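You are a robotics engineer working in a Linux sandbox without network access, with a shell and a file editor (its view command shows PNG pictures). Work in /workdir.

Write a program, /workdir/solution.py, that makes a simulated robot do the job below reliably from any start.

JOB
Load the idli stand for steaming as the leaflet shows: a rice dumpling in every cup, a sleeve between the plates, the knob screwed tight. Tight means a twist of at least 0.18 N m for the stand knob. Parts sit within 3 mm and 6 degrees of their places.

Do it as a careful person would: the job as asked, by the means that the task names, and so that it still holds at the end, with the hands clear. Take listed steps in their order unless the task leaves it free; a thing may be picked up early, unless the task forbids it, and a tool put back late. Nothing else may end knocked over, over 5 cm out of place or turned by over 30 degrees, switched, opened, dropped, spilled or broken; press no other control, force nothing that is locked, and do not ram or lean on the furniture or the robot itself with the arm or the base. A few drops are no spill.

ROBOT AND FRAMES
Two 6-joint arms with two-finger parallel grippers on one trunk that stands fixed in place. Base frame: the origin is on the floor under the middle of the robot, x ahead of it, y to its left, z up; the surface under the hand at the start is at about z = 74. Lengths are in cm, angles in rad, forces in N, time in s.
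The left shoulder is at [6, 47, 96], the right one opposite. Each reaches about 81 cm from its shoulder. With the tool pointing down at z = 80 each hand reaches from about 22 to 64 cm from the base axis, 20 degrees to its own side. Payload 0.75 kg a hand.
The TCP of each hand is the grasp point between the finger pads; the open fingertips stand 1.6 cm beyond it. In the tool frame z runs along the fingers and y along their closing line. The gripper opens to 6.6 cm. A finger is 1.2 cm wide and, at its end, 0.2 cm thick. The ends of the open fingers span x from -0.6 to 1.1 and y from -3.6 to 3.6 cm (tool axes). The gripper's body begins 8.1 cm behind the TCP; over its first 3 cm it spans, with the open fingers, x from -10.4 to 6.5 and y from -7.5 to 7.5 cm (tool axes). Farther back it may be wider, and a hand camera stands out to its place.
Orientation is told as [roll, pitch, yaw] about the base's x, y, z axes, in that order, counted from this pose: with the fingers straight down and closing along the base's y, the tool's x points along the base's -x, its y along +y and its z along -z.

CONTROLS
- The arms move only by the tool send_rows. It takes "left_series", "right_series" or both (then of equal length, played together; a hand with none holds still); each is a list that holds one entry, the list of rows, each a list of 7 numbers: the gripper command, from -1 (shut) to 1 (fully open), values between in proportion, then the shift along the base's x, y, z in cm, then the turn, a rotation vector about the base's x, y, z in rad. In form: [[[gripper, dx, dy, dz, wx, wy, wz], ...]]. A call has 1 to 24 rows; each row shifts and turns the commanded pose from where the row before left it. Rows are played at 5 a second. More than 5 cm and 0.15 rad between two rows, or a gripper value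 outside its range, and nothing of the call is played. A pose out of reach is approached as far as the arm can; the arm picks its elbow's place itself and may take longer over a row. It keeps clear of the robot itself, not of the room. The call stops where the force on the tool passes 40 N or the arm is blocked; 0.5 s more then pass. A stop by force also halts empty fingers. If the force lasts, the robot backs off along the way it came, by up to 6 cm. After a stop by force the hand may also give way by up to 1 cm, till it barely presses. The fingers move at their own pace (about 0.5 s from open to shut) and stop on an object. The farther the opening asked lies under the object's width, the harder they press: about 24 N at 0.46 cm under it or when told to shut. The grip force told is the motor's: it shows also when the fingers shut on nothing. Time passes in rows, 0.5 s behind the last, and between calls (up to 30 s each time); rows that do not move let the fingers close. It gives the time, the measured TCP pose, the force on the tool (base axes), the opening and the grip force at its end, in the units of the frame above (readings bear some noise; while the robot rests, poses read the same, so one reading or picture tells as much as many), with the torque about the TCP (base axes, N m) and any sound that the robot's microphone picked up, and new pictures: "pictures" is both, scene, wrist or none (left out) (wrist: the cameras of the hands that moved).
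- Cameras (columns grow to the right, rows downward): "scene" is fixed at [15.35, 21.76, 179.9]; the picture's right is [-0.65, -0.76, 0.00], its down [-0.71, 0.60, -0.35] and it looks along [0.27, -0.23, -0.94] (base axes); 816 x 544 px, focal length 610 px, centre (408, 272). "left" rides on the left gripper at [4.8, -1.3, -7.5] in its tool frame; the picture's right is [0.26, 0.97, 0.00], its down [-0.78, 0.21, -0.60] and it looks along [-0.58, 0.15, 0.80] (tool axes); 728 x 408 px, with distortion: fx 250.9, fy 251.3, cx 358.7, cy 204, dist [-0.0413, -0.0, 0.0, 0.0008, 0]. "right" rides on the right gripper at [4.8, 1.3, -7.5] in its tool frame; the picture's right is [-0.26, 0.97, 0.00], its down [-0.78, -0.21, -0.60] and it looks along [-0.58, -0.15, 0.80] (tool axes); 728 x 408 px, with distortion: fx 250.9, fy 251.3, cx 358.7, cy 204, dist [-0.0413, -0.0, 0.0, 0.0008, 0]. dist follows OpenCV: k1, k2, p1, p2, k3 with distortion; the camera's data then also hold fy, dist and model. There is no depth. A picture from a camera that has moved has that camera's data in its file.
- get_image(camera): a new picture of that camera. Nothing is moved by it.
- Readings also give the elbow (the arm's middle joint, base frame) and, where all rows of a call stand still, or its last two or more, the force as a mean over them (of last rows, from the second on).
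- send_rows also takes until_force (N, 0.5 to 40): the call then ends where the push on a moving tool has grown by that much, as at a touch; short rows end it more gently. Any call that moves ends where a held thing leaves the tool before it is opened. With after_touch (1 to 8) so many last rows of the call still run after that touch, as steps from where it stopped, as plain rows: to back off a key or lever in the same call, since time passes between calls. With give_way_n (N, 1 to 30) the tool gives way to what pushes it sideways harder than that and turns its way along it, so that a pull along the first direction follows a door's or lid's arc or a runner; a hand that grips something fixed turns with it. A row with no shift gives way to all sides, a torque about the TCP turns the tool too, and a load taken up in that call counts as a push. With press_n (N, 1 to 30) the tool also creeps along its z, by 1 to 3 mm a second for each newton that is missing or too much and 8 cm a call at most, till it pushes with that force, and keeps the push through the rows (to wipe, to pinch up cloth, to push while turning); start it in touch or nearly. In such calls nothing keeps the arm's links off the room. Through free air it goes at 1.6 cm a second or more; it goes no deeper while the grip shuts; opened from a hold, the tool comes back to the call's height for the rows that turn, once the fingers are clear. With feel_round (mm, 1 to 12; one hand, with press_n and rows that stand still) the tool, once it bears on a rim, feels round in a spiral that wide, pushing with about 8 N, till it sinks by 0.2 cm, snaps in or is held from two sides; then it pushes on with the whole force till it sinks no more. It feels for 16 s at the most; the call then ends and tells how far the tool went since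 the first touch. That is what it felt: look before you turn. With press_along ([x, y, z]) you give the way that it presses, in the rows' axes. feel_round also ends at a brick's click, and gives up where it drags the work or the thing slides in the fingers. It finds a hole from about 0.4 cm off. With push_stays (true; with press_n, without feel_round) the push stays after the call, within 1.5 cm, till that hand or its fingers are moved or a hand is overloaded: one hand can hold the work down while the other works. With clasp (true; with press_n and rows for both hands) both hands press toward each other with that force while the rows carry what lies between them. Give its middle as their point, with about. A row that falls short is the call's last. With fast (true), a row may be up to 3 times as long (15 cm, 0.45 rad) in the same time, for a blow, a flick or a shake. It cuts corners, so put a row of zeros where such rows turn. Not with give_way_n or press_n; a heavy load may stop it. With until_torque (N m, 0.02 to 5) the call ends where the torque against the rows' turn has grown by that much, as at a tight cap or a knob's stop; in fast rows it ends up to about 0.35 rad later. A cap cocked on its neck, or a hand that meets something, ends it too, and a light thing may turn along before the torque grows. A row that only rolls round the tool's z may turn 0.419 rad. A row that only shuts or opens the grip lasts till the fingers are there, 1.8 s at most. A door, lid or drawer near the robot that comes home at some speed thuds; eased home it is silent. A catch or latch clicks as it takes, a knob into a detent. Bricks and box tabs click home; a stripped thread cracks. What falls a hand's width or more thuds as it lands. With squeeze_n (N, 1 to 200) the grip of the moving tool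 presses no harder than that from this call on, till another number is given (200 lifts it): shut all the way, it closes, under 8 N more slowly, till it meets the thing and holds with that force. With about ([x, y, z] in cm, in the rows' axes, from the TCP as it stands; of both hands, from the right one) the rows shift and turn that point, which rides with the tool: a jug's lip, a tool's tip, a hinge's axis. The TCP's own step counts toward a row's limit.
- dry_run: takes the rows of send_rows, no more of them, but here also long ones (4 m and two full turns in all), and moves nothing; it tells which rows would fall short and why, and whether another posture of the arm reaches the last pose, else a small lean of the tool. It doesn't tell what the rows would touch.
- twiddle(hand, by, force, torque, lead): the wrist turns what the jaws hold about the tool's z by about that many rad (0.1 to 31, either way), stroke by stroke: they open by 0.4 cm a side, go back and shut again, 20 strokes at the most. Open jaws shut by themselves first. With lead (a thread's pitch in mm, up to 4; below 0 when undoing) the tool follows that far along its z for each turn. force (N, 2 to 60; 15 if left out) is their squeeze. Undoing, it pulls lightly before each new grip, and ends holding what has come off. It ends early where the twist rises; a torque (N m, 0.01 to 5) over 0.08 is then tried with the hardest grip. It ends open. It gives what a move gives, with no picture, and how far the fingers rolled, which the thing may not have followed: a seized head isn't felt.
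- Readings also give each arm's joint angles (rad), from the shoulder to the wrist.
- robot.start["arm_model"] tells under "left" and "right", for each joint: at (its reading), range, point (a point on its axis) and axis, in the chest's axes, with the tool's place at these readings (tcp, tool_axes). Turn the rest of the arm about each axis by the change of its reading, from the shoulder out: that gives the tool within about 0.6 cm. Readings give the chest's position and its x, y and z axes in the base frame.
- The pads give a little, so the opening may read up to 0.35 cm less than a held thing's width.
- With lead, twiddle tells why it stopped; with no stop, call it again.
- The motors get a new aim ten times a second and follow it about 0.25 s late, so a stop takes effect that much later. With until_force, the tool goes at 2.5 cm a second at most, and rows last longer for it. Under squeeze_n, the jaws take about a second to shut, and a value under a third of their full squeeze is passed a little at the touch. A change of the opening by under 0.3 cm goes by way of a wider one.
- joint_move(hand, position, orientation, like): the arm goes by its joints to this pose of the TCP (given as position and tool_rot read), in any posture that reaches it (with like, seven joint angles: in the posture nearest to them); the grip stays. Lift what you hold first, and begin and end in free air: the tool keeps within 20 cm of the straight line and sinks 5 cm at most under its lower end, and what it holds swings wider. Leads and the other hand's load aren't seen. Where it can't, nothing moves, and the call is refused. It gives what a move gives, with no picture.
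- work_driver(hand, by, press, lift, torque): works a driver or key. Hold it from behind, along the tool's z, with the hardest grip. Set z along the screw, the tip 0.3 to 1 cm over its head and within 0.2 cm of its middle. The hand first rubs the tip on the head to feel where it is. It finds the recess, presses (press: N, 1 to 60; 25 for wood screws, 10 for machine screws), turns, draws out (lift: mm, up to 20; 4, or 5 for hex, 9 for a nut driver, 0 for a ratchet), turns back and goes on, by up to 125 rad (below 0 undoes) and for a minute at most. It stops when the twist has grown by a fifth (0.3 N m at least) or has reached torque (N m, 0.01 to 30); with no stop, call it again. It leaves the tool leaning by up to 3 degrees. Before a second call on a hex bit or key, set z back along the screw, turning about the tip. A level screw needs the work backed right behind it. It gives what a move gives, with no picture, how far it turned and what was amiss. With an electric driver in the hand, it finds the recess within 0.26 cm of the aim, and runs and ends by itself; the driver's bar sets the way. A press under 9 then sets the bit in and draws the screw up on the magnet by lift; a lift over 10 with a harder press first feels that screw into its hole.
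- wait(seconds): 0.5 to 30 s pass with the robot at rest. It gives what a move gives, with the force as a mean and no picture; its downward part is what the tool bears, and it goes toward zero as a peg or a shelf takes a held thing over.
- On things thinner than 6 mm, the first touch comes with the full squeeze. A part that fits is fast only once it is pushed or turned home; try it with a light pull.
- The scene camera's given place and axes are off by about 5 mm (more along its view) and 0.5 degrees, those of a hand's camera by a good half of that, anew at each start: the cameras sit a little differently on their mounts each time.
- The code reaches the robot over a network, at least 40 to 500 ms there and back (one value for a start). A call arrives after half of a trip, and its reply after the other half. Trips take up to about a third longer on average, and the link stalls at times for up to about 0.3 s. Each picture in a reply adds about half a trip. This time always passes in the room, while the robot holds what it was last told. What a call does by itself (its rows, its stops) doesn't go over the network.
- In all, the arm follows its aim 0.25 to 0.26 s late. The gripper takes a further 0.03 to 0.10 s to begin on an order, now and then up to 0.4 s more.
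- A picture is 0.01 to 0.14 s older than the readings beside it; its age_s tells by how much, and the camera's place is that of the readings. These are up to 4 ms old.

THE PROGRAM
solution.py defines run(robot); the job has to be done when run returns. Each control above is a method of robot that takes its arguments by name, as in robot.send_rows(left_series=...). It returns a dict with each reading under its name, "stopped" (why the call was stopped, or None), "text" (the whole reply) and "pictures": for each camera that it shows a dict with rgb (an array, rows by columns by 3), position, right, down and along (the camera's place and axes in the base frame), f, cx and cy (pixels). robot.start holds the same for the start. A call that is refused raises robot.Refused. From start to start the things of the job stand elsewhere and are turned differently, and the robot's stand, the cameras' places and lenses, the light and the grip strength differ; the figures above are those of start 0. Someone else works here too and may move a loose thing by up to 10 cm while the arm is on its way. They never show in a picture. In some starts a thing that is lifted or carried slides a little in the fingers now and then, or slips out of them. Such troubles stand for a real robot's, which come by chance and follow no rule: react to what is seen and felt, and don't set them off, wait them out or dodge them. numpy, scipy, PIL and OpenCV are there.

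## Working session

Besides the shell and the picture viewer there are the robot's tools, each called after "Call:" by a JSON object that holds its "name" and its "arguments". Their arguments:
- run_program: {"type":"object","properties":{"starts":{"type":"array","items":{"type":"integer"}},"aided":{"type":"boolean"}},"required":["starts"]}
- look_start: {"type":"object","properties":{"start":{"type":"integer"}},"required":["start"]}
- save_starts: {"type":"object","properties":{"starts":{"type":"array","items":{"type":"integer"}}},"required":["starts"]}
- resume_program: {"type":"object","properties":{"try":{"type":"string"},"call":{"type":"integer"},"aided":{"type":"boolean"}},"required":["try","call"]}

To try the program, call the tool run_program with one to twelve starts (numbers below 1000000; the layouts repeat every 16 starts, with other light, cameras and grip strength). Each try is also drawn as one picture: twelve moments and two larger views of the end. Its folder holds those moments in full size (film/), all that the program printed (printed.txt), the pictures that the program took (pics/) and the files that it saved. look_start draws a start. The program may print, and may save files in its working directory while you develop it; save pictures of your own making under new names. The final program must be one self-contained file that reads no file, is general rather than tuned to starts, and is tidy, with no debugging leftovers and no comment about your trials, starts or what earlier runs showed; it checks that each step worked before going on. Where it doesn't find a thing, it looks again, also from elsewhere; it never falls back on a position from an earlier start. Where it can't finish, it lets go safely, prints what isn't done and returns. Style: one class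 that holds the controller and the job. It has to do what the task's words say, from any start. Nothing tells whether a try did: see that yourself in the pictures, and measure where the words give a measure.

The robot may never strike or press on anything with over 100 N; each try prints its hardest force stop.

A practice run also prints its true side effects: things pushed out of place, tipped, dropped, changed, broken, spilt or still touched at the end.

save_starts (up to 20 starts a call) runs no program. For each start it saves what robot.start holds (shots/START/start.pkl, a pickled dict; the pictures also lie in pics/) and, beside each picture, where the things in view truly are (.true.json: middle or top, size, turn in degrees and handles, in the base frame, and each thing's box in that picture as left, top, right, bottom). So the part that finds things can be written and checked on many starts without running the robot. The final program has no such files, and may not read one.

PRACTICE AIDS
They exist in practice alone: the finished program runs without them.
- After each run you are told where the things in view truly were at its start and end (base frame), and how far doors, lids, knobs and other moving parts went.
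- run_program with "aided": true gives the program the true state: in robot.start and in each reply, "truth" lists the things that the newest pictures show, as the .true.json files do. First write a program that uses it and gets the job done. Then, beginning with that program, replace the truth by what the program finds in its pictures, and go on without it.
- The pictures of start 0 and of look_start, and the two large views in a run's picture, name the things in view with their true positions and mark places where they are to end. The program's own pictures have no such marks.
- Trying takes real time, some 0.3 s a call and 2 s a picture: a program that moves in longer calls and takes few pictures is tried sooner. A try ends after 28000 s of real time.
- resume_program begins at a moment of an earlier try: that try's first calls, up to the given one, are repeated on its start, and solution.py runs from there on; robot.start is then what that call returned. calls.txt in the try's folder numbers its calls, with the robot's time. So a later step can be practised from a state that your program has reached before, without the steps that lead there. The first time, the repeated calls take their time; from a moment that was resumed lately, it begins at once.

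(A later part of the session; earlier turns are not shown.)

View /workdir/dev/a.png

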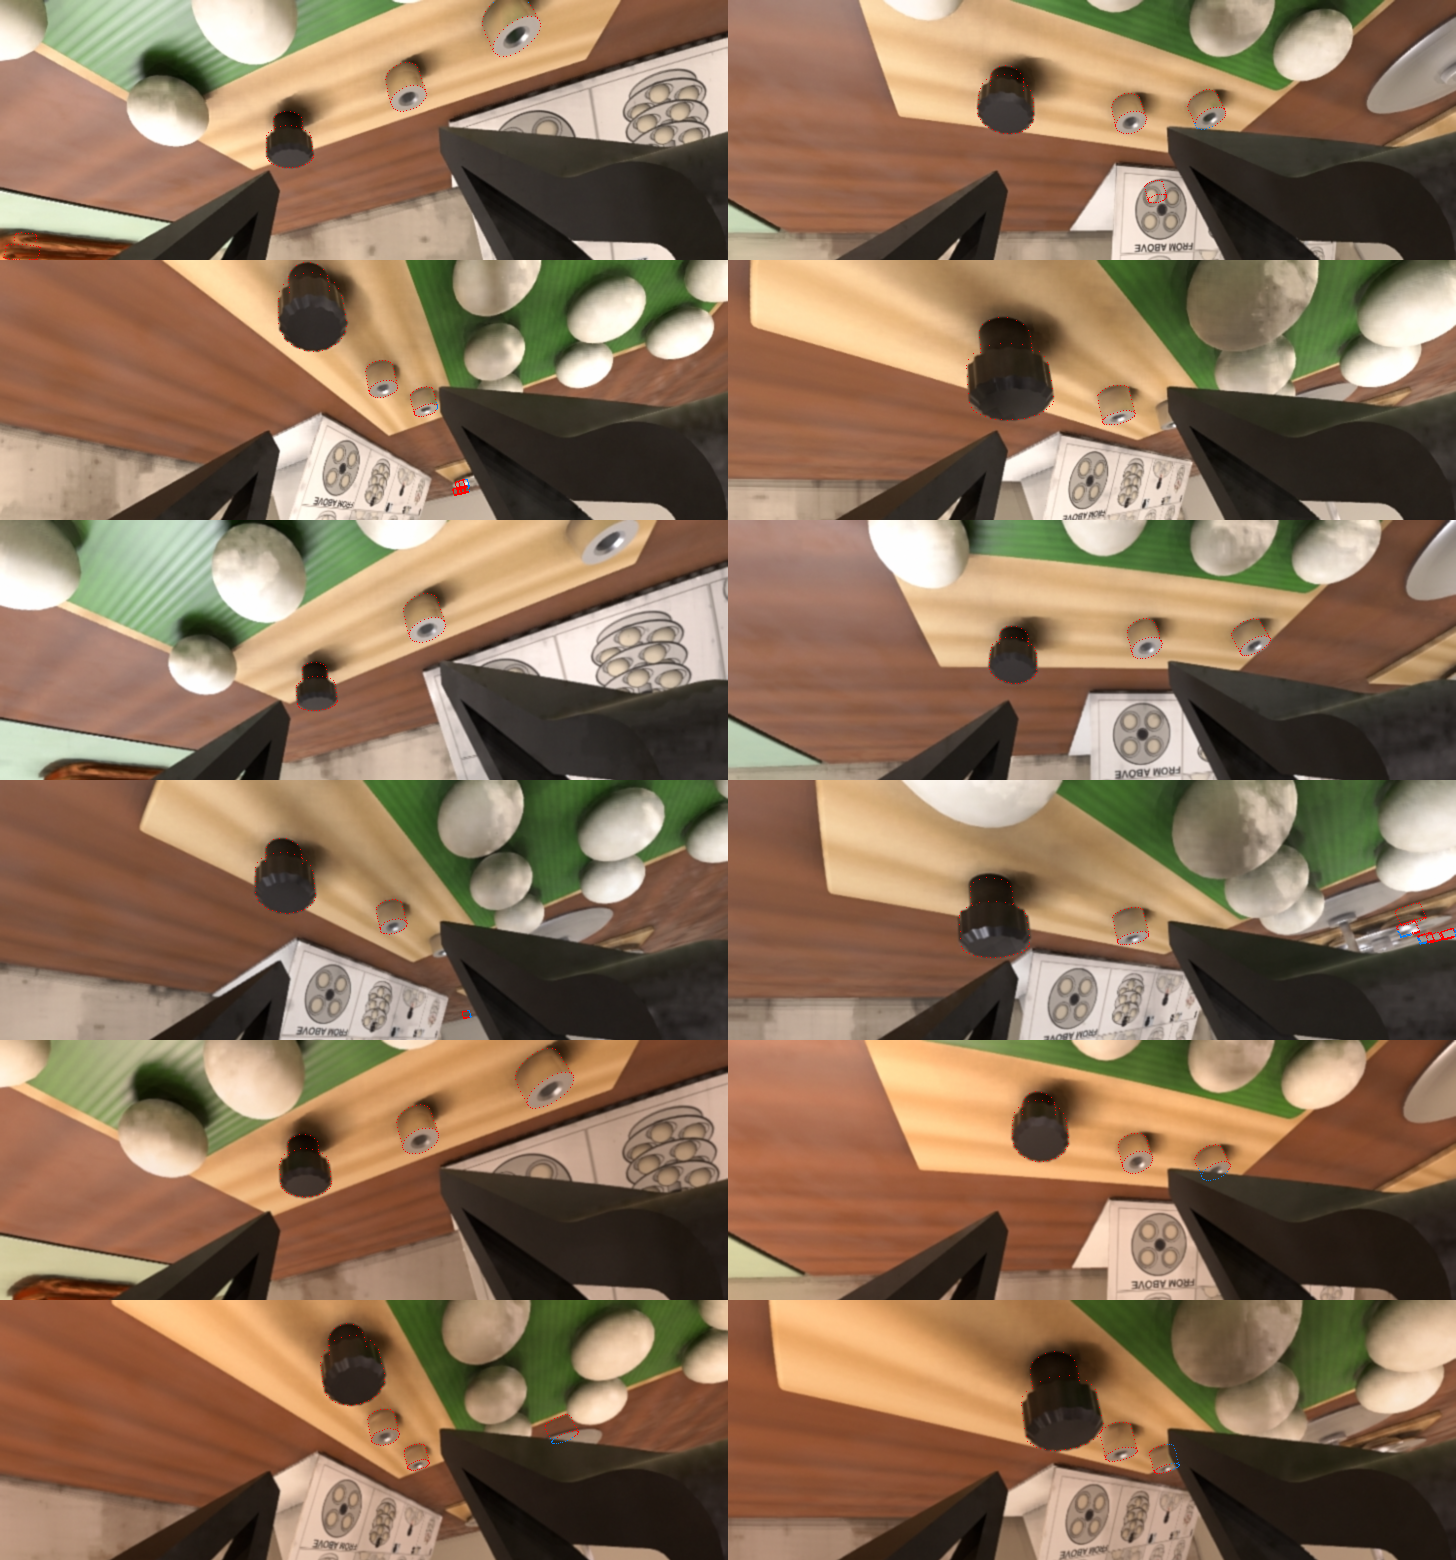

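```bash
cd /workdir && ls && ls src dev runs && cat src/a_base.py
```

```text
dev
pics
runs
shots
solution.py
src
start0
dev:
E.pkl
a.png
an1.py
an10.py
an11.py
an12.py
an13.py
an2.py
an3.py
an4.py
an5.py
an6.py
an7.py
an7b.py
an8.py
an9.py
b.png
base.py
core.py
dbg.py
e1.py
e2.py
e3.py
e4.py
e5.py
err.pkl
kin.py
leaf.png
m0.png
m1.png
m2.png
m3.png
plot.py
t1.py
t2.py
t3.py
t4.py
u2.py
util.py
views.pkl
vis.py

runs:
002_start0
003_start0
003_start17
004_start0
005_start1
005_start9
006_start1
006_start4
006_start6
006_start9

src:
a_base.py
b_find.py
c_arm.py
d_ctl.py
"""Loads the idli stand as its leaflet shows: three plates, each filled with four dumplings,
the middle one staggered, a sleeve between each two, and the knob screwed tight on top.

Lengths are in cm and angles in rad. A part's place is the middle of its foot.
"""
import itertools
import math
from types import SimpleNamespace as Record

import cv2
import numpy as np
from scipy.optimize import least_squares

deg = math.radians
TAU = 2 * math.pi
EYE, UP = np.eye(3), np.array([0.0, 0.0, 1.0])
DOWN, MIRROR = np.diag([-1.0, 1.0, -1.0]), np.diag([1.0, -1.0, 1.0])

# The table and the parts.
TABLE, BOARD = 74.0, 74.9
BASE_RADIUS, COLLAR_TOP, ROD_RADIUS, ROD_TOP = 6.2, 1.4, 0.4, 16.3
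PLATE_RADIUS, DECK, HUB_RADIUS, HUB_TOP, CUP_RADIUS, CUP_CIRCLE = 7.66, 1.41, 1.09, 3.2, 2.53, 4.5
DUMPLING_RADIUS, DUMPLING_HALF, DUMPLING_MIDDLE = 1.88, 1.79, 1.58
SLEEVE_RADIUS, SLEEVE_TOP = 1.1, 1.8
KNOB_RADIUS, KNOB_STEM, KNOB_NECK, KNOB_TOP = 1.55, 1.0, 1.6, 3.0

# The arms: link lengths, joint friction as a dead band, and sag under their own weight.
UPPER_ARM, FOREARM, HAND, ELBOW_BEND = math.hypot(30, 6), 30.0, 20.0, math.atan2(6, 30)
DEAD_BAND = np.array([2.3, 19.0, 8.5, 2.3, 3.3, 3.5]) * 1e-3
SAG = np.array([[0, 14, 0, 0, 0, 0], [0, 14, 6, 0, 0, 0], [0, 7, -4, 10, 15, 0]]).T * 1e-3
YIELD = np.array([0, 0.5, 0.5, 1.0, 1.0, 0]) * 1e-4
OPEN = 6.6

# The stand is loaded where both arms reach it well.
SITE = np.array([30.0, 0.0, TABLE])


# ---------------------------------------------------------------- geometry

def vec(*values):
    return np.array(values, float)


def norm(v):
    return float(np.linalg.norm(v))


def wrap(angle, period=TAU):
    return (angle + period / 2) % period - period / 2


def rot(vector):
    return cv2.Rodrigues(np.array(vector, float))[0]


def rotvec(R):
    axis = vec(R[2, 1] - R[1, 2], R[0, 2] - R[2, 0], R[1, 0] - R[0, 1]) / 2
    sine = norm(axis)
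    return axis if sine < 1e-9 else axis * math.atan2(sine, (np.trace(R) - 1) / 2) / sine


def ry(angle):
    c, s = math.cos(angle), math.sin(angle)
    return np.array([[c, 0, s], [0, 1, 0], [-s, 0, c]])


def rz(angle):
    c, s = math.cos(angle), math.sin(angle)
    return np.array([[c, -s, 0], [s, c, 0], [0, 0, 1]])


def bearing(v):
    return math.atan2(v[1], v[0])


def heading(angle):
    return vec(math.cos(angle), math.sin(angle), 0)


def apart(a, b):
    """The level distance between two places."""
    return math.hypot(a[0] - b[0], a[1] - b[1])


def attitude(yaw, tilt):
    """Tool axes with the fingers raised by tilt from straight down, toward the bearing yaw."""
    return rz(yaw) @ ry(-tilt) @ DOWN


# ---------------------------------------------------------------- kinematics

def links(q):
    """The frames of turret, upper arm, forearm and tool of a right arm."""
    turret = rz(q[0])
    fore = turret @ ry(q[1] + q[2])
    return turret, turret @ ry(q[1] + ELBOW_BEND), fore, fore @ rz(q[3]) @ ry(q[4]) @ rz(q[5])


def forward(arm, q):
    _, upper, fore, tool = links(q)
    p = UPPER_ARM * upper[:, 2] + FOREARM * fore[:, 2] + HAND * tool[:, 2]
    return arm.shoulder + arm.side @ p, arm.side @ tool @ arm.side


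def inverse(arm, p, R):
    """The joint angles for a tool pose, elbow up; None where it is out of reach."""
    R = arm.side @ R @ arm.side
    wrist = arm.side @ (p - arm.shoulder) - HAND * R[:, 2]
    cosine = (wrist @ wrist - UPPER_ARM ** 2 - FOREARM ** 2) / (2 * UPPER_ARM * FOREARM)
    if abs(cosine) > 1:
        return None
    elbow = math.acos(cosine)
    lift = (math.atan2(math.hypot(wrist[0], wrist[1]), wrist[2])
            - math.atan2(FOREARM * math.sin(elbow), UPPER_ARM + FOREARM * cosine))
    W = (rz(bearing(wrist)) @ ry(lift + elbow)).T @ R
    return vec(bearing(wrist), lift - ELBOW_BEND, elbow + ELBOW_BEND, math.atan2(W[1, 2], W[0, 2]),
               math.acos(np.clip(W[2, 2], -1, 1)), math.atan2(W[2, 1], -W[2, 0]))


def levers(q):
    """For each joint, the torque arm of a unit weight at the end of each unit link."""
    turret, upper, fore, tool = links(q)
    axes = np.array([UP, turret[:, 1], turret[:, 1], fore[:, 2], fore @ rz(q[3])[:, 1], tool[:, 2]])
    table = np.zeros((6, 3))
    for column, (link, joints) in enumerate(((upper[:, 2], 2), (fore[:, 2], 3), (tool[:, 2], 6))):
        table[:joints, column] = axes[:joints, 0] * link[1] - axes[:joints, 1] * link[0]
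    return table


# ---------------------------------------------------------------- outlines of the parts
# An outline takes the camera's place in the part's frame; it gives edge points and tangents.

def ring(radius, z, count, at=(0, 0), middle=0.0, span=TAU):
    a = middle + span * ((np.arange(count) + 0.5) / count - 0.5)
    return (np.c_[at[0] + radius * np.cos(a), at[1] + radius * np.sin(a), np.full(count, z)],
            np.c_[-np.sin(a), np.cos(a), np.zeros(count)])


def flanks(radius, low, high, count, eye):
    spread = math.acos(min(1.0, radius / max(math.hypot(eye[0], eye[1]), 1e-6)))
    z = np.linspace(low, high, count)[:, None] * UP
    return (np.vstack([radius * heading(bearing(eye) + s * spread) + z for s in (1, -1)]),
            np.tile(UP, (2 * count, 1)))


def near_arc(radius, z, count, eye):
    return ring(radius, z, count, middle=bearing(eye), span=deg(160))


def join(*pieces):
    return np.vstack([p[0] for p in pieces]), np.vstack([p[1] for p in pieces])


def cup_places():
    return [CUP_CIRCLE * heading(k * TAU / 4) for k in range(4)]


def rim_outline(eye):
    return ring(PLATE_RADIUS, DECK - 0.03, 96)


def plate_outline(eye):
    return join(rim_outline(eye), ring(HUB_RADIUS, HUB_TOP, 24),
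                *[ring(CUP_RADIUS, DECK, 28, cup) for cup in cup_places()])


def dumpling_outline(eye):
    size = vec(DUMPLING_RADIUS, DUMPLING_RADIUS, DUMPLING_HALF)
    e = (eye - DUMPLING_MIDDLE * UP) / size
    far = max(norm(e), 1.01)
    e = e / norm(e)
    u = np.cross(e, vec(0.31, 0.53, 0.11))
    u /= norm(u)
    v = np.cross(e, u)
    t = np.arange(40)[:, None] * TAU / 40
    edge = e / far + math.sqrt(1 - far ** -2) * (u * np.cos(t) + v * np.sin(t))
    return edge * size + DUMPLING_MIDDLE * UP, (v * np.cos(t) - u * np.sin(t)) * size


def sleeve_outline(eye):
    return join(ring(SLEEVE_RADIUS, SLEEVE_TOP, 32), flanks(SLEEVE_RADIUS, 0.2, SLEEVE_TOP - 0.2, 6, eye),
                near_arc(SLEEVE_RADIUS, 0, 12, eye))


def knob_outline(eye):
    return join(ring(KNOB_RADIUS, KNOB_TOP, 20, middle=bearing(-eye), span=deg(180)),
                flanks(KNOB_RADIUS, KNOB_NECK, KNOB_TOP, 5, eye), near_arc(KNOB_RADIUS, KNOB_NECK, 12, eye),
                flanks(KNOB_STEM, 0.1, 0.8, 3, eye), near_arc(KNOB_STEM, 0, 8, eye))


def stand_outline(eye):
    return join(ring(BASE_RADIUS, 0.4, 72), flanks(ROD_RADIUS, COLLAR_TOP + 0.5, ROD_TOP - 0.3, 20, eye))


# ---------------------------------------------------------------- pictures

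def camera_axes(picture):
    u, _, vt = np.linalg.svd(np.array([picture["right"], picture["down"], picture["along"]], float))
    return u @ vt


def make_view(picture, position, axes):
    """A picture with its camera (axes as rows), prepared for finding edges."""
    lab = cv2.cvtColor(picture["rgb"].astype(np.float32) / 255, cv2.COLOR_RGB2Lab)
    return Record(position=position, axes=axes, tensors={},
                  focal=vec(picture["f"], picture.get("fy", picture["f"])),
                  centre=vec(picture["cx"], picture["cy"]) - 0.5,
                  lens=np.array(picture.get("dist", np.zeros(5)), float),
                  lab=cv2.GaussianBlur(lab * np.float32([1, 1.6, 1.6]), (0, 0), 0.6),
                  hidden=np.zeros(lab.shape[:2], np.uint8))


def project(view, points):
    local = (points - view.position) @ view.axes.T
    x = local[..., :2] / np.maximum(local[..., 2:], 1e-3)
    r2, k = np.minimum((x * x).sum(-1, keepdims=True), 5.0), view.lens
    bent = x * (1 + r2 * (k[0] + r2 * (k[1] + r2 * k[4])))
    bent += 2 * x * (x[..., :1] * k[3] + x[..., 1:] * k[2]) + r2 * k[[3, 2]]
    return bent * view.focal + view.centre


def hide(view, bodies, margin=3):
    """The view without the pixels that these convex bodies (sets of points) cover."""
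    hidden = view.hidden.copy()
    for body in bodies:
        body = body[(body - view.position) @ view.axes[2] > 0.5]
        if len(body) > 2:
            hull = cv2.convexHull(project(view, body).clip(-3000, 3000).round().astype(np.int32))
            cv2.fillConvexPoly(hidden, hull, 1)
            cv2.polylines(hidden, [hull], True, 1, 2 * margin)
    return Record(**{**vars(view), "hidden": hidden})


def visible(view, pixels):
    rows, columns = view.hidden.shape
    u = np.clip(pixels[..., 0], 0, columns - 1).astype(int)
    v = np.clip(pixels[..., 1], 0, rows - 1).astype(int)
    return (u > 1) & (u < columns - 2) & (v > 1) & (v < rows - 2) & (view.hidden[v, u] == 0)


def sample(image, pixels):
    pixels = pixels.astype(np.float32)
    return cv2.remap(image, pixels[..., 0], pixels[..., 1], cv2.INTER_LINEAR, borderMode=cv2.BORDER_REPLICATE)


def trace(view, outline, place, axes):
    """An outline's points (from the part's place), their pixels, and its normals in the picture."""
    points, tangents = outline(axes.T @ (view.position - place))
    points = points @ axes.T
    pixels = project(view, place + points)
    along = project(view, place + points + 0.01 * tangents @ axes.T) - pixels
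    along /= np.linalg.norm(along, axis=1, keepdims=True) + 1e-12
    return points, pixels, along[:, ::-1] * [1, -1]


def edge_score(view, pixels, normals, blur):
    """From 0 to 1: how well each row of pixels lies on edges that run across the normals."""
    if blur not in view.tensors:
        smooth = cv2.GaussianBlur(view.lab, (0, 0), blur)
        gx, gy = (cv2.Sobel(smooth, -1, dx, 1 - dx, scale=blur / 8) for dx in (1, 0))
        view.tensors[blur] = np.dstack([(gx * gx).sum(2), (gx * gy).sum(2), (gy * gy).sum(2)])
    t, (nx, ny) = sample(view.tensors[blur], pixels), normals.T
    across = np.maximum(nx * nx * t[..., 0] + 2 * nx * ny * t[..., 1] + ny * ny * t[..., 2], 0)
    along = np.maximum(t[..., 0] + t[..., 2] - across, 0)
    strength, seen = np.maximum(np.sqrt(across) - 1.5 * np.sqrt(along), 0), visible(view, pixels)
    return (seen * strength / (strength + 1.5)).sum(-1) / np.maximum(seen.sum(-1), 0.6 * len(normals))


def scan(view, outline, place, axes, reach, height=0.0):
    """Scores a grid of places around a guess; gives the places, their scores and the grid's step."""
    points, _, normals = trace(view, outline, place, axes)
    scale = view.focal[0] / norm(place - view.position)
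    step = max(2 / scale, reach / 16)
    level, upright = (np.arange(-round(r / step), round(r / step) + 1) * step for r in (reach, height))
    places = place + np.stack(np.meshgrid(level, level, upright), -1).reshape(-1, 3)
    blur, skip = round(np.clip(1.4 * step * scale, 2, 8)) / 2, max(1, len(points) // 90)
    return places, edge_score(view, project(view, places[:, None] + points[::skip]), normals[::skip], blur), step


def peaks(places, scores, spacing, count):
    found = []
    while len(found) < count and scores.max() > 0:
        best = int(np.argmax(scores))
        found.append(places[best])
        scores = np.where(np.linalg.norm(places - places[best], axis=1) < spacing, 0, scores)
    return found


def nearest_edges(view, pixels, normals, width):
    """Each pixel's offset along its normal to the best edge within width, and that edge's weight."""
    steps = np.arange(-width - 1, width + 1.01, 0.5)
    line, along = pixels[:, None] + steps[:, None] * normals[:, None], normals[:, None, ::-1] * [-1, 1]
    profile = sum(sample(view.lab, line + k * along) for k in (-1, 0, 1)) / 3
    slope, steps = np.linalg.norm(profile[:, 2:] - profile[:, :-2], axis=2), steps[2:-2]
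    is_peak = (slope[:, 1:-1] >= slope[:, :-2]) & (slope[:, 1:-1] >= slope[:, 2:])
    best = np.argmax(np.sqrt(slope[:, 1:-1]) * is_peak * np.exp(-0.5 * (steps / width) ** 2), 1)
    row = np.arange(len(best))
    a, b, c = (slope[row, best + k] for k in range(3))
    offset = steps[best] + 0.25 * np.clip((a - c) / np.minimum(a - 2 * b + c, -1e-6), -1, 1)
    return offset, visible(view, pixels) * is_peak[row, best] * b * b / (b * b + 4)


def fit(view, outline, place, axes, doubt, widths=(5, 3, 2, 2), start=None):
    """Fits an outline to the picture's edges. doubt: how far off the guess may be, in three
    shifts and three turns. The result's quality is the share of the visible outline on edges."""
    doubt = np.maximum(np.array(doubt, float), 1e-6)
    change = np.zeros(6) if start is None else np.r_[start - place, 0, 0, 0]
    for width in widths:
        at = place + change[:3]
        points, pixels, normals = trace(view, outline, at, rot(change[3:]) @ axes)
        offset, weight = nearest_edges(view, pixels, normals, width)
        motions = list(EYE) + [np.cross(axis, points) for axis in EYE]
        J = np.stack([((project(view, at + points + 1e-3 * m) - pixels) * normals).sum(1)
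                      for m in motions], 1) * 1e3 * doubt
        step = np.zeros(6)
        for _ in range(5):
            w = weight / (1 + ((offset - J @ step) / (0.3 * width)) ** 2) ** 2
            H = J.T @ (J * w[:, None]) + np.eye(6)
            step = np.linalg.solve(H, J.T @ (w * offset) - change / doubt)
        change = change + step * doubt
    seen = visible(view, pixels)
    return Record(place=place + change[:3], axes=rot(change[3:]) @ axes, seen=seen.mean(),
                  quality=(weight * (np.abs(offset - J @ step) < 0.9)).sum() / max(seen.sum(), 0.3 * len(seen)),
                  cov=np.linalg.inv(H) * np.outer(doubt, doubt))
```

```bash
cd /workdir && cat src/b_find.py src/c_arm.py
```

```text
# ---------------------------------------------------------------- finding the parts

def top_colour(view, part, place):
    """Lightness and colourfulness of a part's upper face, and the lightness around it."""
    face, around = (sample(view.lab, project(view, place + ring(*r, 24)[0])[None])[0]
                    for r in (part.face, (1.25 * part.radius + 0.3, part.face[1])))
    light, a, b = np.median(face, axis=0)
    return light, math.hypot(a, b) / (light + 16), np.median(around[:, 0])


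def looks_white(light, colour, around):
    return light > 35 and colour < 0.6 and light > 0.9 * around


def looks_steel(light, colour, around):
    return light > 15 and colour < 0.5


def looks_black(light, colour, around):
    return light < 0.7 * around


def rim_balls(radius, z, size):
    return np.c_[ring(radius - size, z, 16)[0], np.full(16, size)]


# face: a ring on the upper side; least: the fit's quality that counts; balls and posts: the shape
# for keeping clear; grasp: the height at which it is held; weight in N.
STAND = Record(name="stand", outline=stand_outline, rough=stand_outline, radius=BASE_RADIUS, face=(4.5, 0.4),
               looks=looks_steel, least=0.5, balls=rim_balls(BASE_RADIUS, 0.5, 0.5),
               posts=[(BASE_RADIUS, 0.6, 0), (ROD_RADIUS, ROD_TOP, 0)], grasp=12.5, weight=4.5)
PLATE = Record(name="plate", outline=plate_outline, rough=rim_outline, radius=PLATE_RADIUS, face=(7.3, DECK),
               looks=looks_steel, least=0.45, balls=rim_balls(PLATE_RADIUS, 1.0, 1.0),
               posts=[(PLATE_RADIUS, DECK, 0), (HUB_RADIUS, HUB_TOP, 0)], grasp=2.75, weight=1.0)
DUMPLING = Record(name="dumpling", outline=dumpling_outline, rough=dumpling_outline, radius=DUMPLING_RADIUS,
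                  face=(0.7, 2.2), looks=looks_white, least=0.55, balls=np.array([[0, 0, 1.7, 1.8]]),
                  posts=[(0, DUMPLING_MIDDLE, 1.85)], grasp=DUMPLING_MIDDLE, weight=0.25)
SLEEVE = Record(name="sleeve", outline=sleeve_outline, rough=sleeve_outline, radius=SLEEVE_RADIUS,
                face=(0.85, SLEEVE_TOP), looks=looks_steel, least=0.5, balls=np.array([[0, 0, 1.1, 1.1]]),
                posts=[(SLEEVE_RADIUS, SLEEVE_TOP, 0)], grasp=1.25, weight=0.3)
KNOB = Record(name="knob", outline=knob_outline, rough=knob_outline, radius=KNOB_RADIUS, face=(0.8, KNOB_TOP),
              looks=looks_black, least=0.4, balls=np.array([[0, 0, 1.5, 1.5]]),
              posts=[(KNOB_RADIUS, KNOB_TOP, 0)], grasp=2.3, weight=0.2)


def refine(view, part, guess, start, doubt, axes=None):
    """Fits a part from a rough start. A plate's turn is searched for unless axes are given."""
    if part is PLATE and axes is None:
        rim = fit(view, rim_outline, guess, EYE, doubt, start=start)
        yaws = np.arange(30) * TAU / 120
        traces = [trace(view, plate_outline, rim.place, rz(yaw)) for yaw in yaws]
        axes = rz(yaws[np.argmax([edge_score(view, t[1][None], t[2], 1.5)[0] for t in traces])])
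        start = rim.place
    found = fit(view, part.outline, guess, EYE if axes is None else axes, doubt, start=start)
    found.part = part
    found.sure = found.quality > part.least and found.seen > 0.3 and part.looks(*top_colour(view, part, found.place))
    return found


def locate(view, part, guess, reach, height=0.15, lean=0.01, axes=None):
    """The part nearest in looks to what is expected within reach of the guess, or None."""
    places, scores, step = scan(view, part.rough if axes is None else part.outline, guess,
                                EYE if axes is None else axes, reach, height)
    doubt = [reach, reach, height, lean, lean, 0.1 * (part is PLATE)]
    found = [refine(view, part, guess, start, doubt, axes) for start in peaks(places, scores, 3 * step, 3)]
    return max((f for f in found if f.sure), key=lambda f: f.quality, default=None)


def survey(view, part, level):
    """All parts of one kind that a picture shows at about this level within the arms' reach."""
    places, scores = [], []
    for x, y in itertools.product(np.arange(20, 76, 6.0), np.arange(-60, 67, 6.0)):
        tile = vec(x, y, level)
        near = (tile - view.position) @ view.axes[2] > 6
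        if near and visible(view, project(view, tile + ring(3, 0, 8)[0])).any():
            grid, score, _ = scan(view, part.rough, tile, EYE, 3.1)
            places.append(grid)
            scores.append(score)
    if not places:
        return []
    starts = peaks(np.vstack(places), np.concatenate(scores), 0.7 * part.radius, 40 if part.radius < 3 else 10)
    doubt = [1, 1, 0.5, 0.01, 0.01, 0.1 * (part is PLATE)]
    found = []
    for f in sorted((refine(view, part, p, p, doubt) for p in starts), key=lambda f: -f.quality):
        if f.sure and f.seen > 0.6 and all(apart(f.place, g.place) > 1.7 * part.radius for g in found):
            found.append(f)
    return found


# ---------------------------------------------------------------- the arms

def make_arm(start, name):
    """An arm's model. error holds its six joint offsets and its camera's shift and turn."""
    model, picture = start["arm_model"][name], start["pictures"][name]
    arm = Record(name=name, sign=1 if name == "left" else -1, side=MIRROR if name == "left" else EYE,
                 shoulder=np.round(start["chest position"], 1) + model["point"][1],
                 limits=np.delete(model["range"], 2, 0).T, error=np.zeros(12),
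                 sliding=np.zeros(6), bias=np.zeros(6), load=0.0, opening=OPEN, held=None)
    read(arm, start)
    arm.command = arm.q
    arm.lens_place, arm.lens_axes = arm.R.T @ (picture["position"] - arm.p), camera_axes(picture) @ arm.R
    return arm


def read(arm, reply):
    roll, pitch, yaw = reply[arm.name + "_tool_rot"]
    told = np.delete(reply[arm.name + "_joint angles"], 2)
    finer = inverse(arm, vec(*reply[arm.name + "_position"]), rz(yaw) @ ry(pitch) @ rot([roll, 0, 0]) @ DOWN)
    set_joints(arm, finer if finer is not None and np.abs(finer - told).max() < 0.01 else told)
    arm.width = reply[arm.name + "_grip_width"]


def set_joints(arm, q):
    arm.q = q
    arm.p, arm.R = forward(arm, q + arm.error[:6])


def camera_pose(arm, q, error):
    p, R = forward(arm, q + error[:6])
    return p + R @ (arm.lens_place + error[6:9]), arm.lens_axes @ (R @ rot(error[9:])).T


def joints_for(arm, p, R):
    """The joint readings at which the tool truly has this pose; None if that is awkward."""
    q = inverse(arm, p, R)
    if q is None:
        return None
    q = q - arm.error[:6]
    inside = (q > arm.limits[0] + 0.1).all() and (q < arm.limits[1] - 0.1).all()
    return q if inside and q[2] > ELBOW_BEND + 0.3 and q[4] > 0.22 else None


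def droop(arm, q):
    """How far the joints' aims must lie beyond q to hold the arm and its load there."""
    table = levers(q)
    return (table * SAG).sum(1) + arm.load * YIELD * (table @ [UPPER_ARM, FOREARM, HAND])


def finger_hulls(arm):
    """Convex bodies around the two fingers, for masking them in pictures."""
    blade = [(-0.4, 0, 1.6), (0.95, 0, 1.6), (-0.4, 0.25, 1.6), (0.95, 0.25, 1.6),
             (1.65, 0, -2.1), (1.65, 1.8, -2.1), (-1.3, 0, -3.8), (-1.3, 2.0, -3.8)]
    root = [(x, y, z) for x, z in ((1.6, -2.1), (2.55, -3.5), (2.6, -5.0), (-1.3, -3.8), (-2.0, -8), (2.0, -8))
            for y in (0, 2.5)]
    return [arm.p + ((np.array(body) + [0, arm.width / 2, 0]) * [1, s, 1]) @ arm.R.T
            for body in (blade, root) for s in (1, -1)]


def arm_balls(arm, q):
    """Balls (x, y, z, radius) that fill the hand, the forearm and what the hand holds."""
    half = (arm.width if arm.held else arm.opening) / 2
    finger = [(-0.1, 0.15, 1.35, 0.25), (0.6, 0.15, 1.35, 0.25), (-0.2, 0.35, 0.2, 0.45), (0.7, 0.35, 0.2, 0.45),
              (-0.3, 0.65, -1.2, 0.7), (0.8, 0.65, -1.2, 0.7), (-0.5, 0.9, -2.6, 0.9), (1.2, 0.9, -2.6, 0.9),
              (-1.0, 1.1, -4.5, 1.2), (2.0, 1.1, -4.3, 1.2)]
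    balls = [(x, s * (half + y), z, r) for x, y, z, r in finger for s in (1, -1)]
    balls += [(0, y, -8.3, 1.9) for y in (-6, -4, -2, 0, 2, 4, 6)] + [(0, 0, -z, 3.2) for z in (11.5, 14, 17, 20)]
    balls += [(5.4, -1.3 * arm.sign, -7.8, 1.3), (3.2, -arm.sign, -8.4, 0.8), (-4.5, 0, -12.3, 0.8)]
    balls += [(x, y, -11.5, 1.8) for x in (-7.3, -9.0) for y in (-1, 1)]
    balls = np.array(balls, float)
    if arm.held:
        load = arm.held.part.balls.copy()
        load[:, :3] = arm.held.offset + load[:, :3] @ arm.held.turn.T
        balls = np.vstack([balls, load])
    p, R = forward(arm, q + arm.error[:6])
    balls[:, :3] = p + balls[:, :3] @ R.T
    back = arm.side @ links(q + arm.error[:6])[2][:, 2]
    return np.vstack([balls, [np.r_[p - HAND * R[:, 2] - d * back, 3.2] for d in range(4, 31, 4)]])


def ball_hulls(balls):
    corners = np.array([c for c in itertools.product((-1, 0, 1), repeat=3) if any(c)], float)
    corners /= np.linalg.norm(corners, axis=1, keepdims=True)
    return [ball[:3] + 1.1 * ball[3] * corners for ball in balls]


def gap_to_posts(balls, posts):
    """The least gap between balls and upright posts (x, y, radius, top, rounding)."""
    out = np.linalg.norm(balls[:, None, :2] - posts[:, :2], axis=2) - posts[:, 2]
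    over = balls[:, 2:3] - posts[:, 3]
    gaps = np.hypot(np.maximum(out, 0), np.maximum(over, 0)) + np.minimum(np.maximum(out, over), 0)
    return float((gaps - posts[:, 4] - balls[:, 3:]).min())


def gap_to_balls(balls, others):
    return float((np.linalg.norm(balls[:, None, :3] - others[:, :3], axis=2) - balls[:, 3:] - others[:, 3]).min())


def segment(arm, start, end, jointwise=False):
    """Closely spaced joint readings from one set to another, straight in space or in the joints."""
    (p0, R0), (p1, R1) = (forward(arm, q + arm.error[:6]) for q in (start, end))
    count = int(max(norm(p1 - p0) / 1.5, np.abs(end - start).max() / 0.08)) + 1
    shares = np.arange(1, count + 1) / count
    if jointwise or np.abs(end - start).max() < 0.05:
        return [start + (end - start) * s for s in shares]
    turn = rotvec(R1 @ R0.T)
    path = [joints_for(arm, p0 + (p1 - p0) * s, rot(turn * s) @ R0) for s in shares[:-1]] + [end]
    if any(q is None for q in path) or np.abs(np.diff([start] + path, axis=0)).max() > 0.3:
        return None
    return path


def timed(arm, path, speed):
    """The path as one point for each row, eased at both ends."""
    path = np.array([arm.q] + list(path))
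    poses = [forward(arm, q) for q in path]
    times = np.cumsum([0] + [
        max(norm(p1 - p0) / speed, norm(rotvec(R1 @ R0.T)) / 0.58, np.abs(dq).max() / 0.9, 1e-6)
        for (p0, R0), (p1, R1), dq in zip(poses, poses[1:], np.diff(path, axis=0))])
    count = int(times[-1] * 5 * 1.22) + 1
    s = np.arange(1, count + 1) / count
    s = 0.55 * s + 0.45 * s * s * (3 - 2 * s)
    return list(np.array([np.interp(s * times[-1], times, column) for column in path.T]).T)


def solve_errors(arms, marks, sightings):
    """Joint offsets and camera errors that best explain the sightings of marks of known height.

    A sighting holds a camera (an arm and its joints, or the scene camera's told pose), the
    marks' numbers, their places in the camera's frame and a weight matrix for each."""
    doubt = np.r_[np.tile(np.r_[np.radians([1.5, 1, 1, 3.5, 2, 2.5]), [0.3] * 3, [deg(0.3)] * 3], 2),
                  0.5, 0.5, 0.8, [deg(0.5)] * 3, np.full(2 * len(marks), 2.0)]

    def unpack(x):
        x = x * doubt
        return x[:24].reshape(2, 12), x[24:30], marks + np.c_[x[30:].reshape(-1, 2), np.zeros(len(marks))]

    def misfit(x):
        errors, scene_error, places = unpack(x)
        rows = [x]
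        for s in sightings:
            if s.arm is None:
                position, axes = s.position + scene_error[:3], s.axes @ rot(scene_error[3:]).T
            else:
                position, axes = camera_pose(s.arm, s.q, errors[int(s.arm is arms[1])])
            wrong = np.einsum("nij,nj->ni", s.weights, (places[s.numbers] - position) @ axes.T - s.places)
            rows.append((wrong / (1 + (wrong ** 2).sum(1, keepdims=True) / 9) ** 0.35).ravel())
        return np.concatenate(rows)

    return unpack(least_squares(misfit, np.zeros(len(doubt)), max_nfev=10).x)


def marks_of(thing):
    """The points by which a plate or a dumpling serves for calibration."""
    if thing.part is PLATE:
        return thing.place + (np.array(cup_places()) + DECK * UP) @ thing.axes.T
    return thing.place[None] + DUMPLING_MIDDLE * UP


def sight(view, things, pivot):
    """Finds known things in the picture of a camera that may be turned by degrees about pivot."""
    def together(eye):
        pieces = [(t, *t.part.outline(t.axes.T @ (eye + pivot - t.place))) for t in things]
        return join(*[(p @ t.axes.T + t.place - pivot, d @ t.axes.T) for t, p, d in pieces])

    points, pixels, normals = trace(view, together, pivot, EYE)
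    use = np.flatnonzero(visible(view, pixels))
    if len(use) < 60:
        return {}
    use = use[::len(use) // 150 + 1]
    turns = np.array([rot(w) for w in deg(1) * np.mgrid[-7:8, -7:8, -7:8].reshape(3, -1).T])
    scores = edge_score(view, project(view, pivot + points[use] @ turns.transpose(0, 2, 1)), normals[use], 3.0)
    whole = max((fit(view, together, pivot, turns[i], [0.8] * 3 + [0.04] * 3, (9, 7, 5, 4, 3, 2, 2))
                 for i in np.argsort(-scores)[:6]), key=lambda f: f.quality)
    found = {}
    for number, t in enumerate(things):
        place = whole.place + whole.axes @ (t.place - pivot)
        f = refine(view, t.part, place, place, [1, 1, 1] + [0.03 * (t.part is PLATE)] * 3, whole.axes @ t.axes)
        if f.sure and f.seen > 0.6:
            found[number] = f
    return found


def make_sighting(view, found, first_mark, arm=None):
    numbers, places, weights = [], [], []
    for number, f in found.items():
        for k, mark in enumerate(marks_of(f)):
            local = view.axes @ (mark - view.position)
            by_size = local * 0.5 * norm(local) / (view.focal[0] * f.part.radius)
            cov = view.axes @ f.cov[:3, :3] @ view.axes.T + np.outer(by_size, by_size) + 0.06 ** 2 * EYE
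            numbers.append(first_mark[number] + k)
            places.append(local)
            weights.append(np.linalg.cholesky(np.linalg.inv(cov)).T)
    return Record(arm=arm, q=arm and arm.q, position=view.position, axes=view.axes,
                  numbers=numbers, places=np.array(places), weights=np.array(weights))
```

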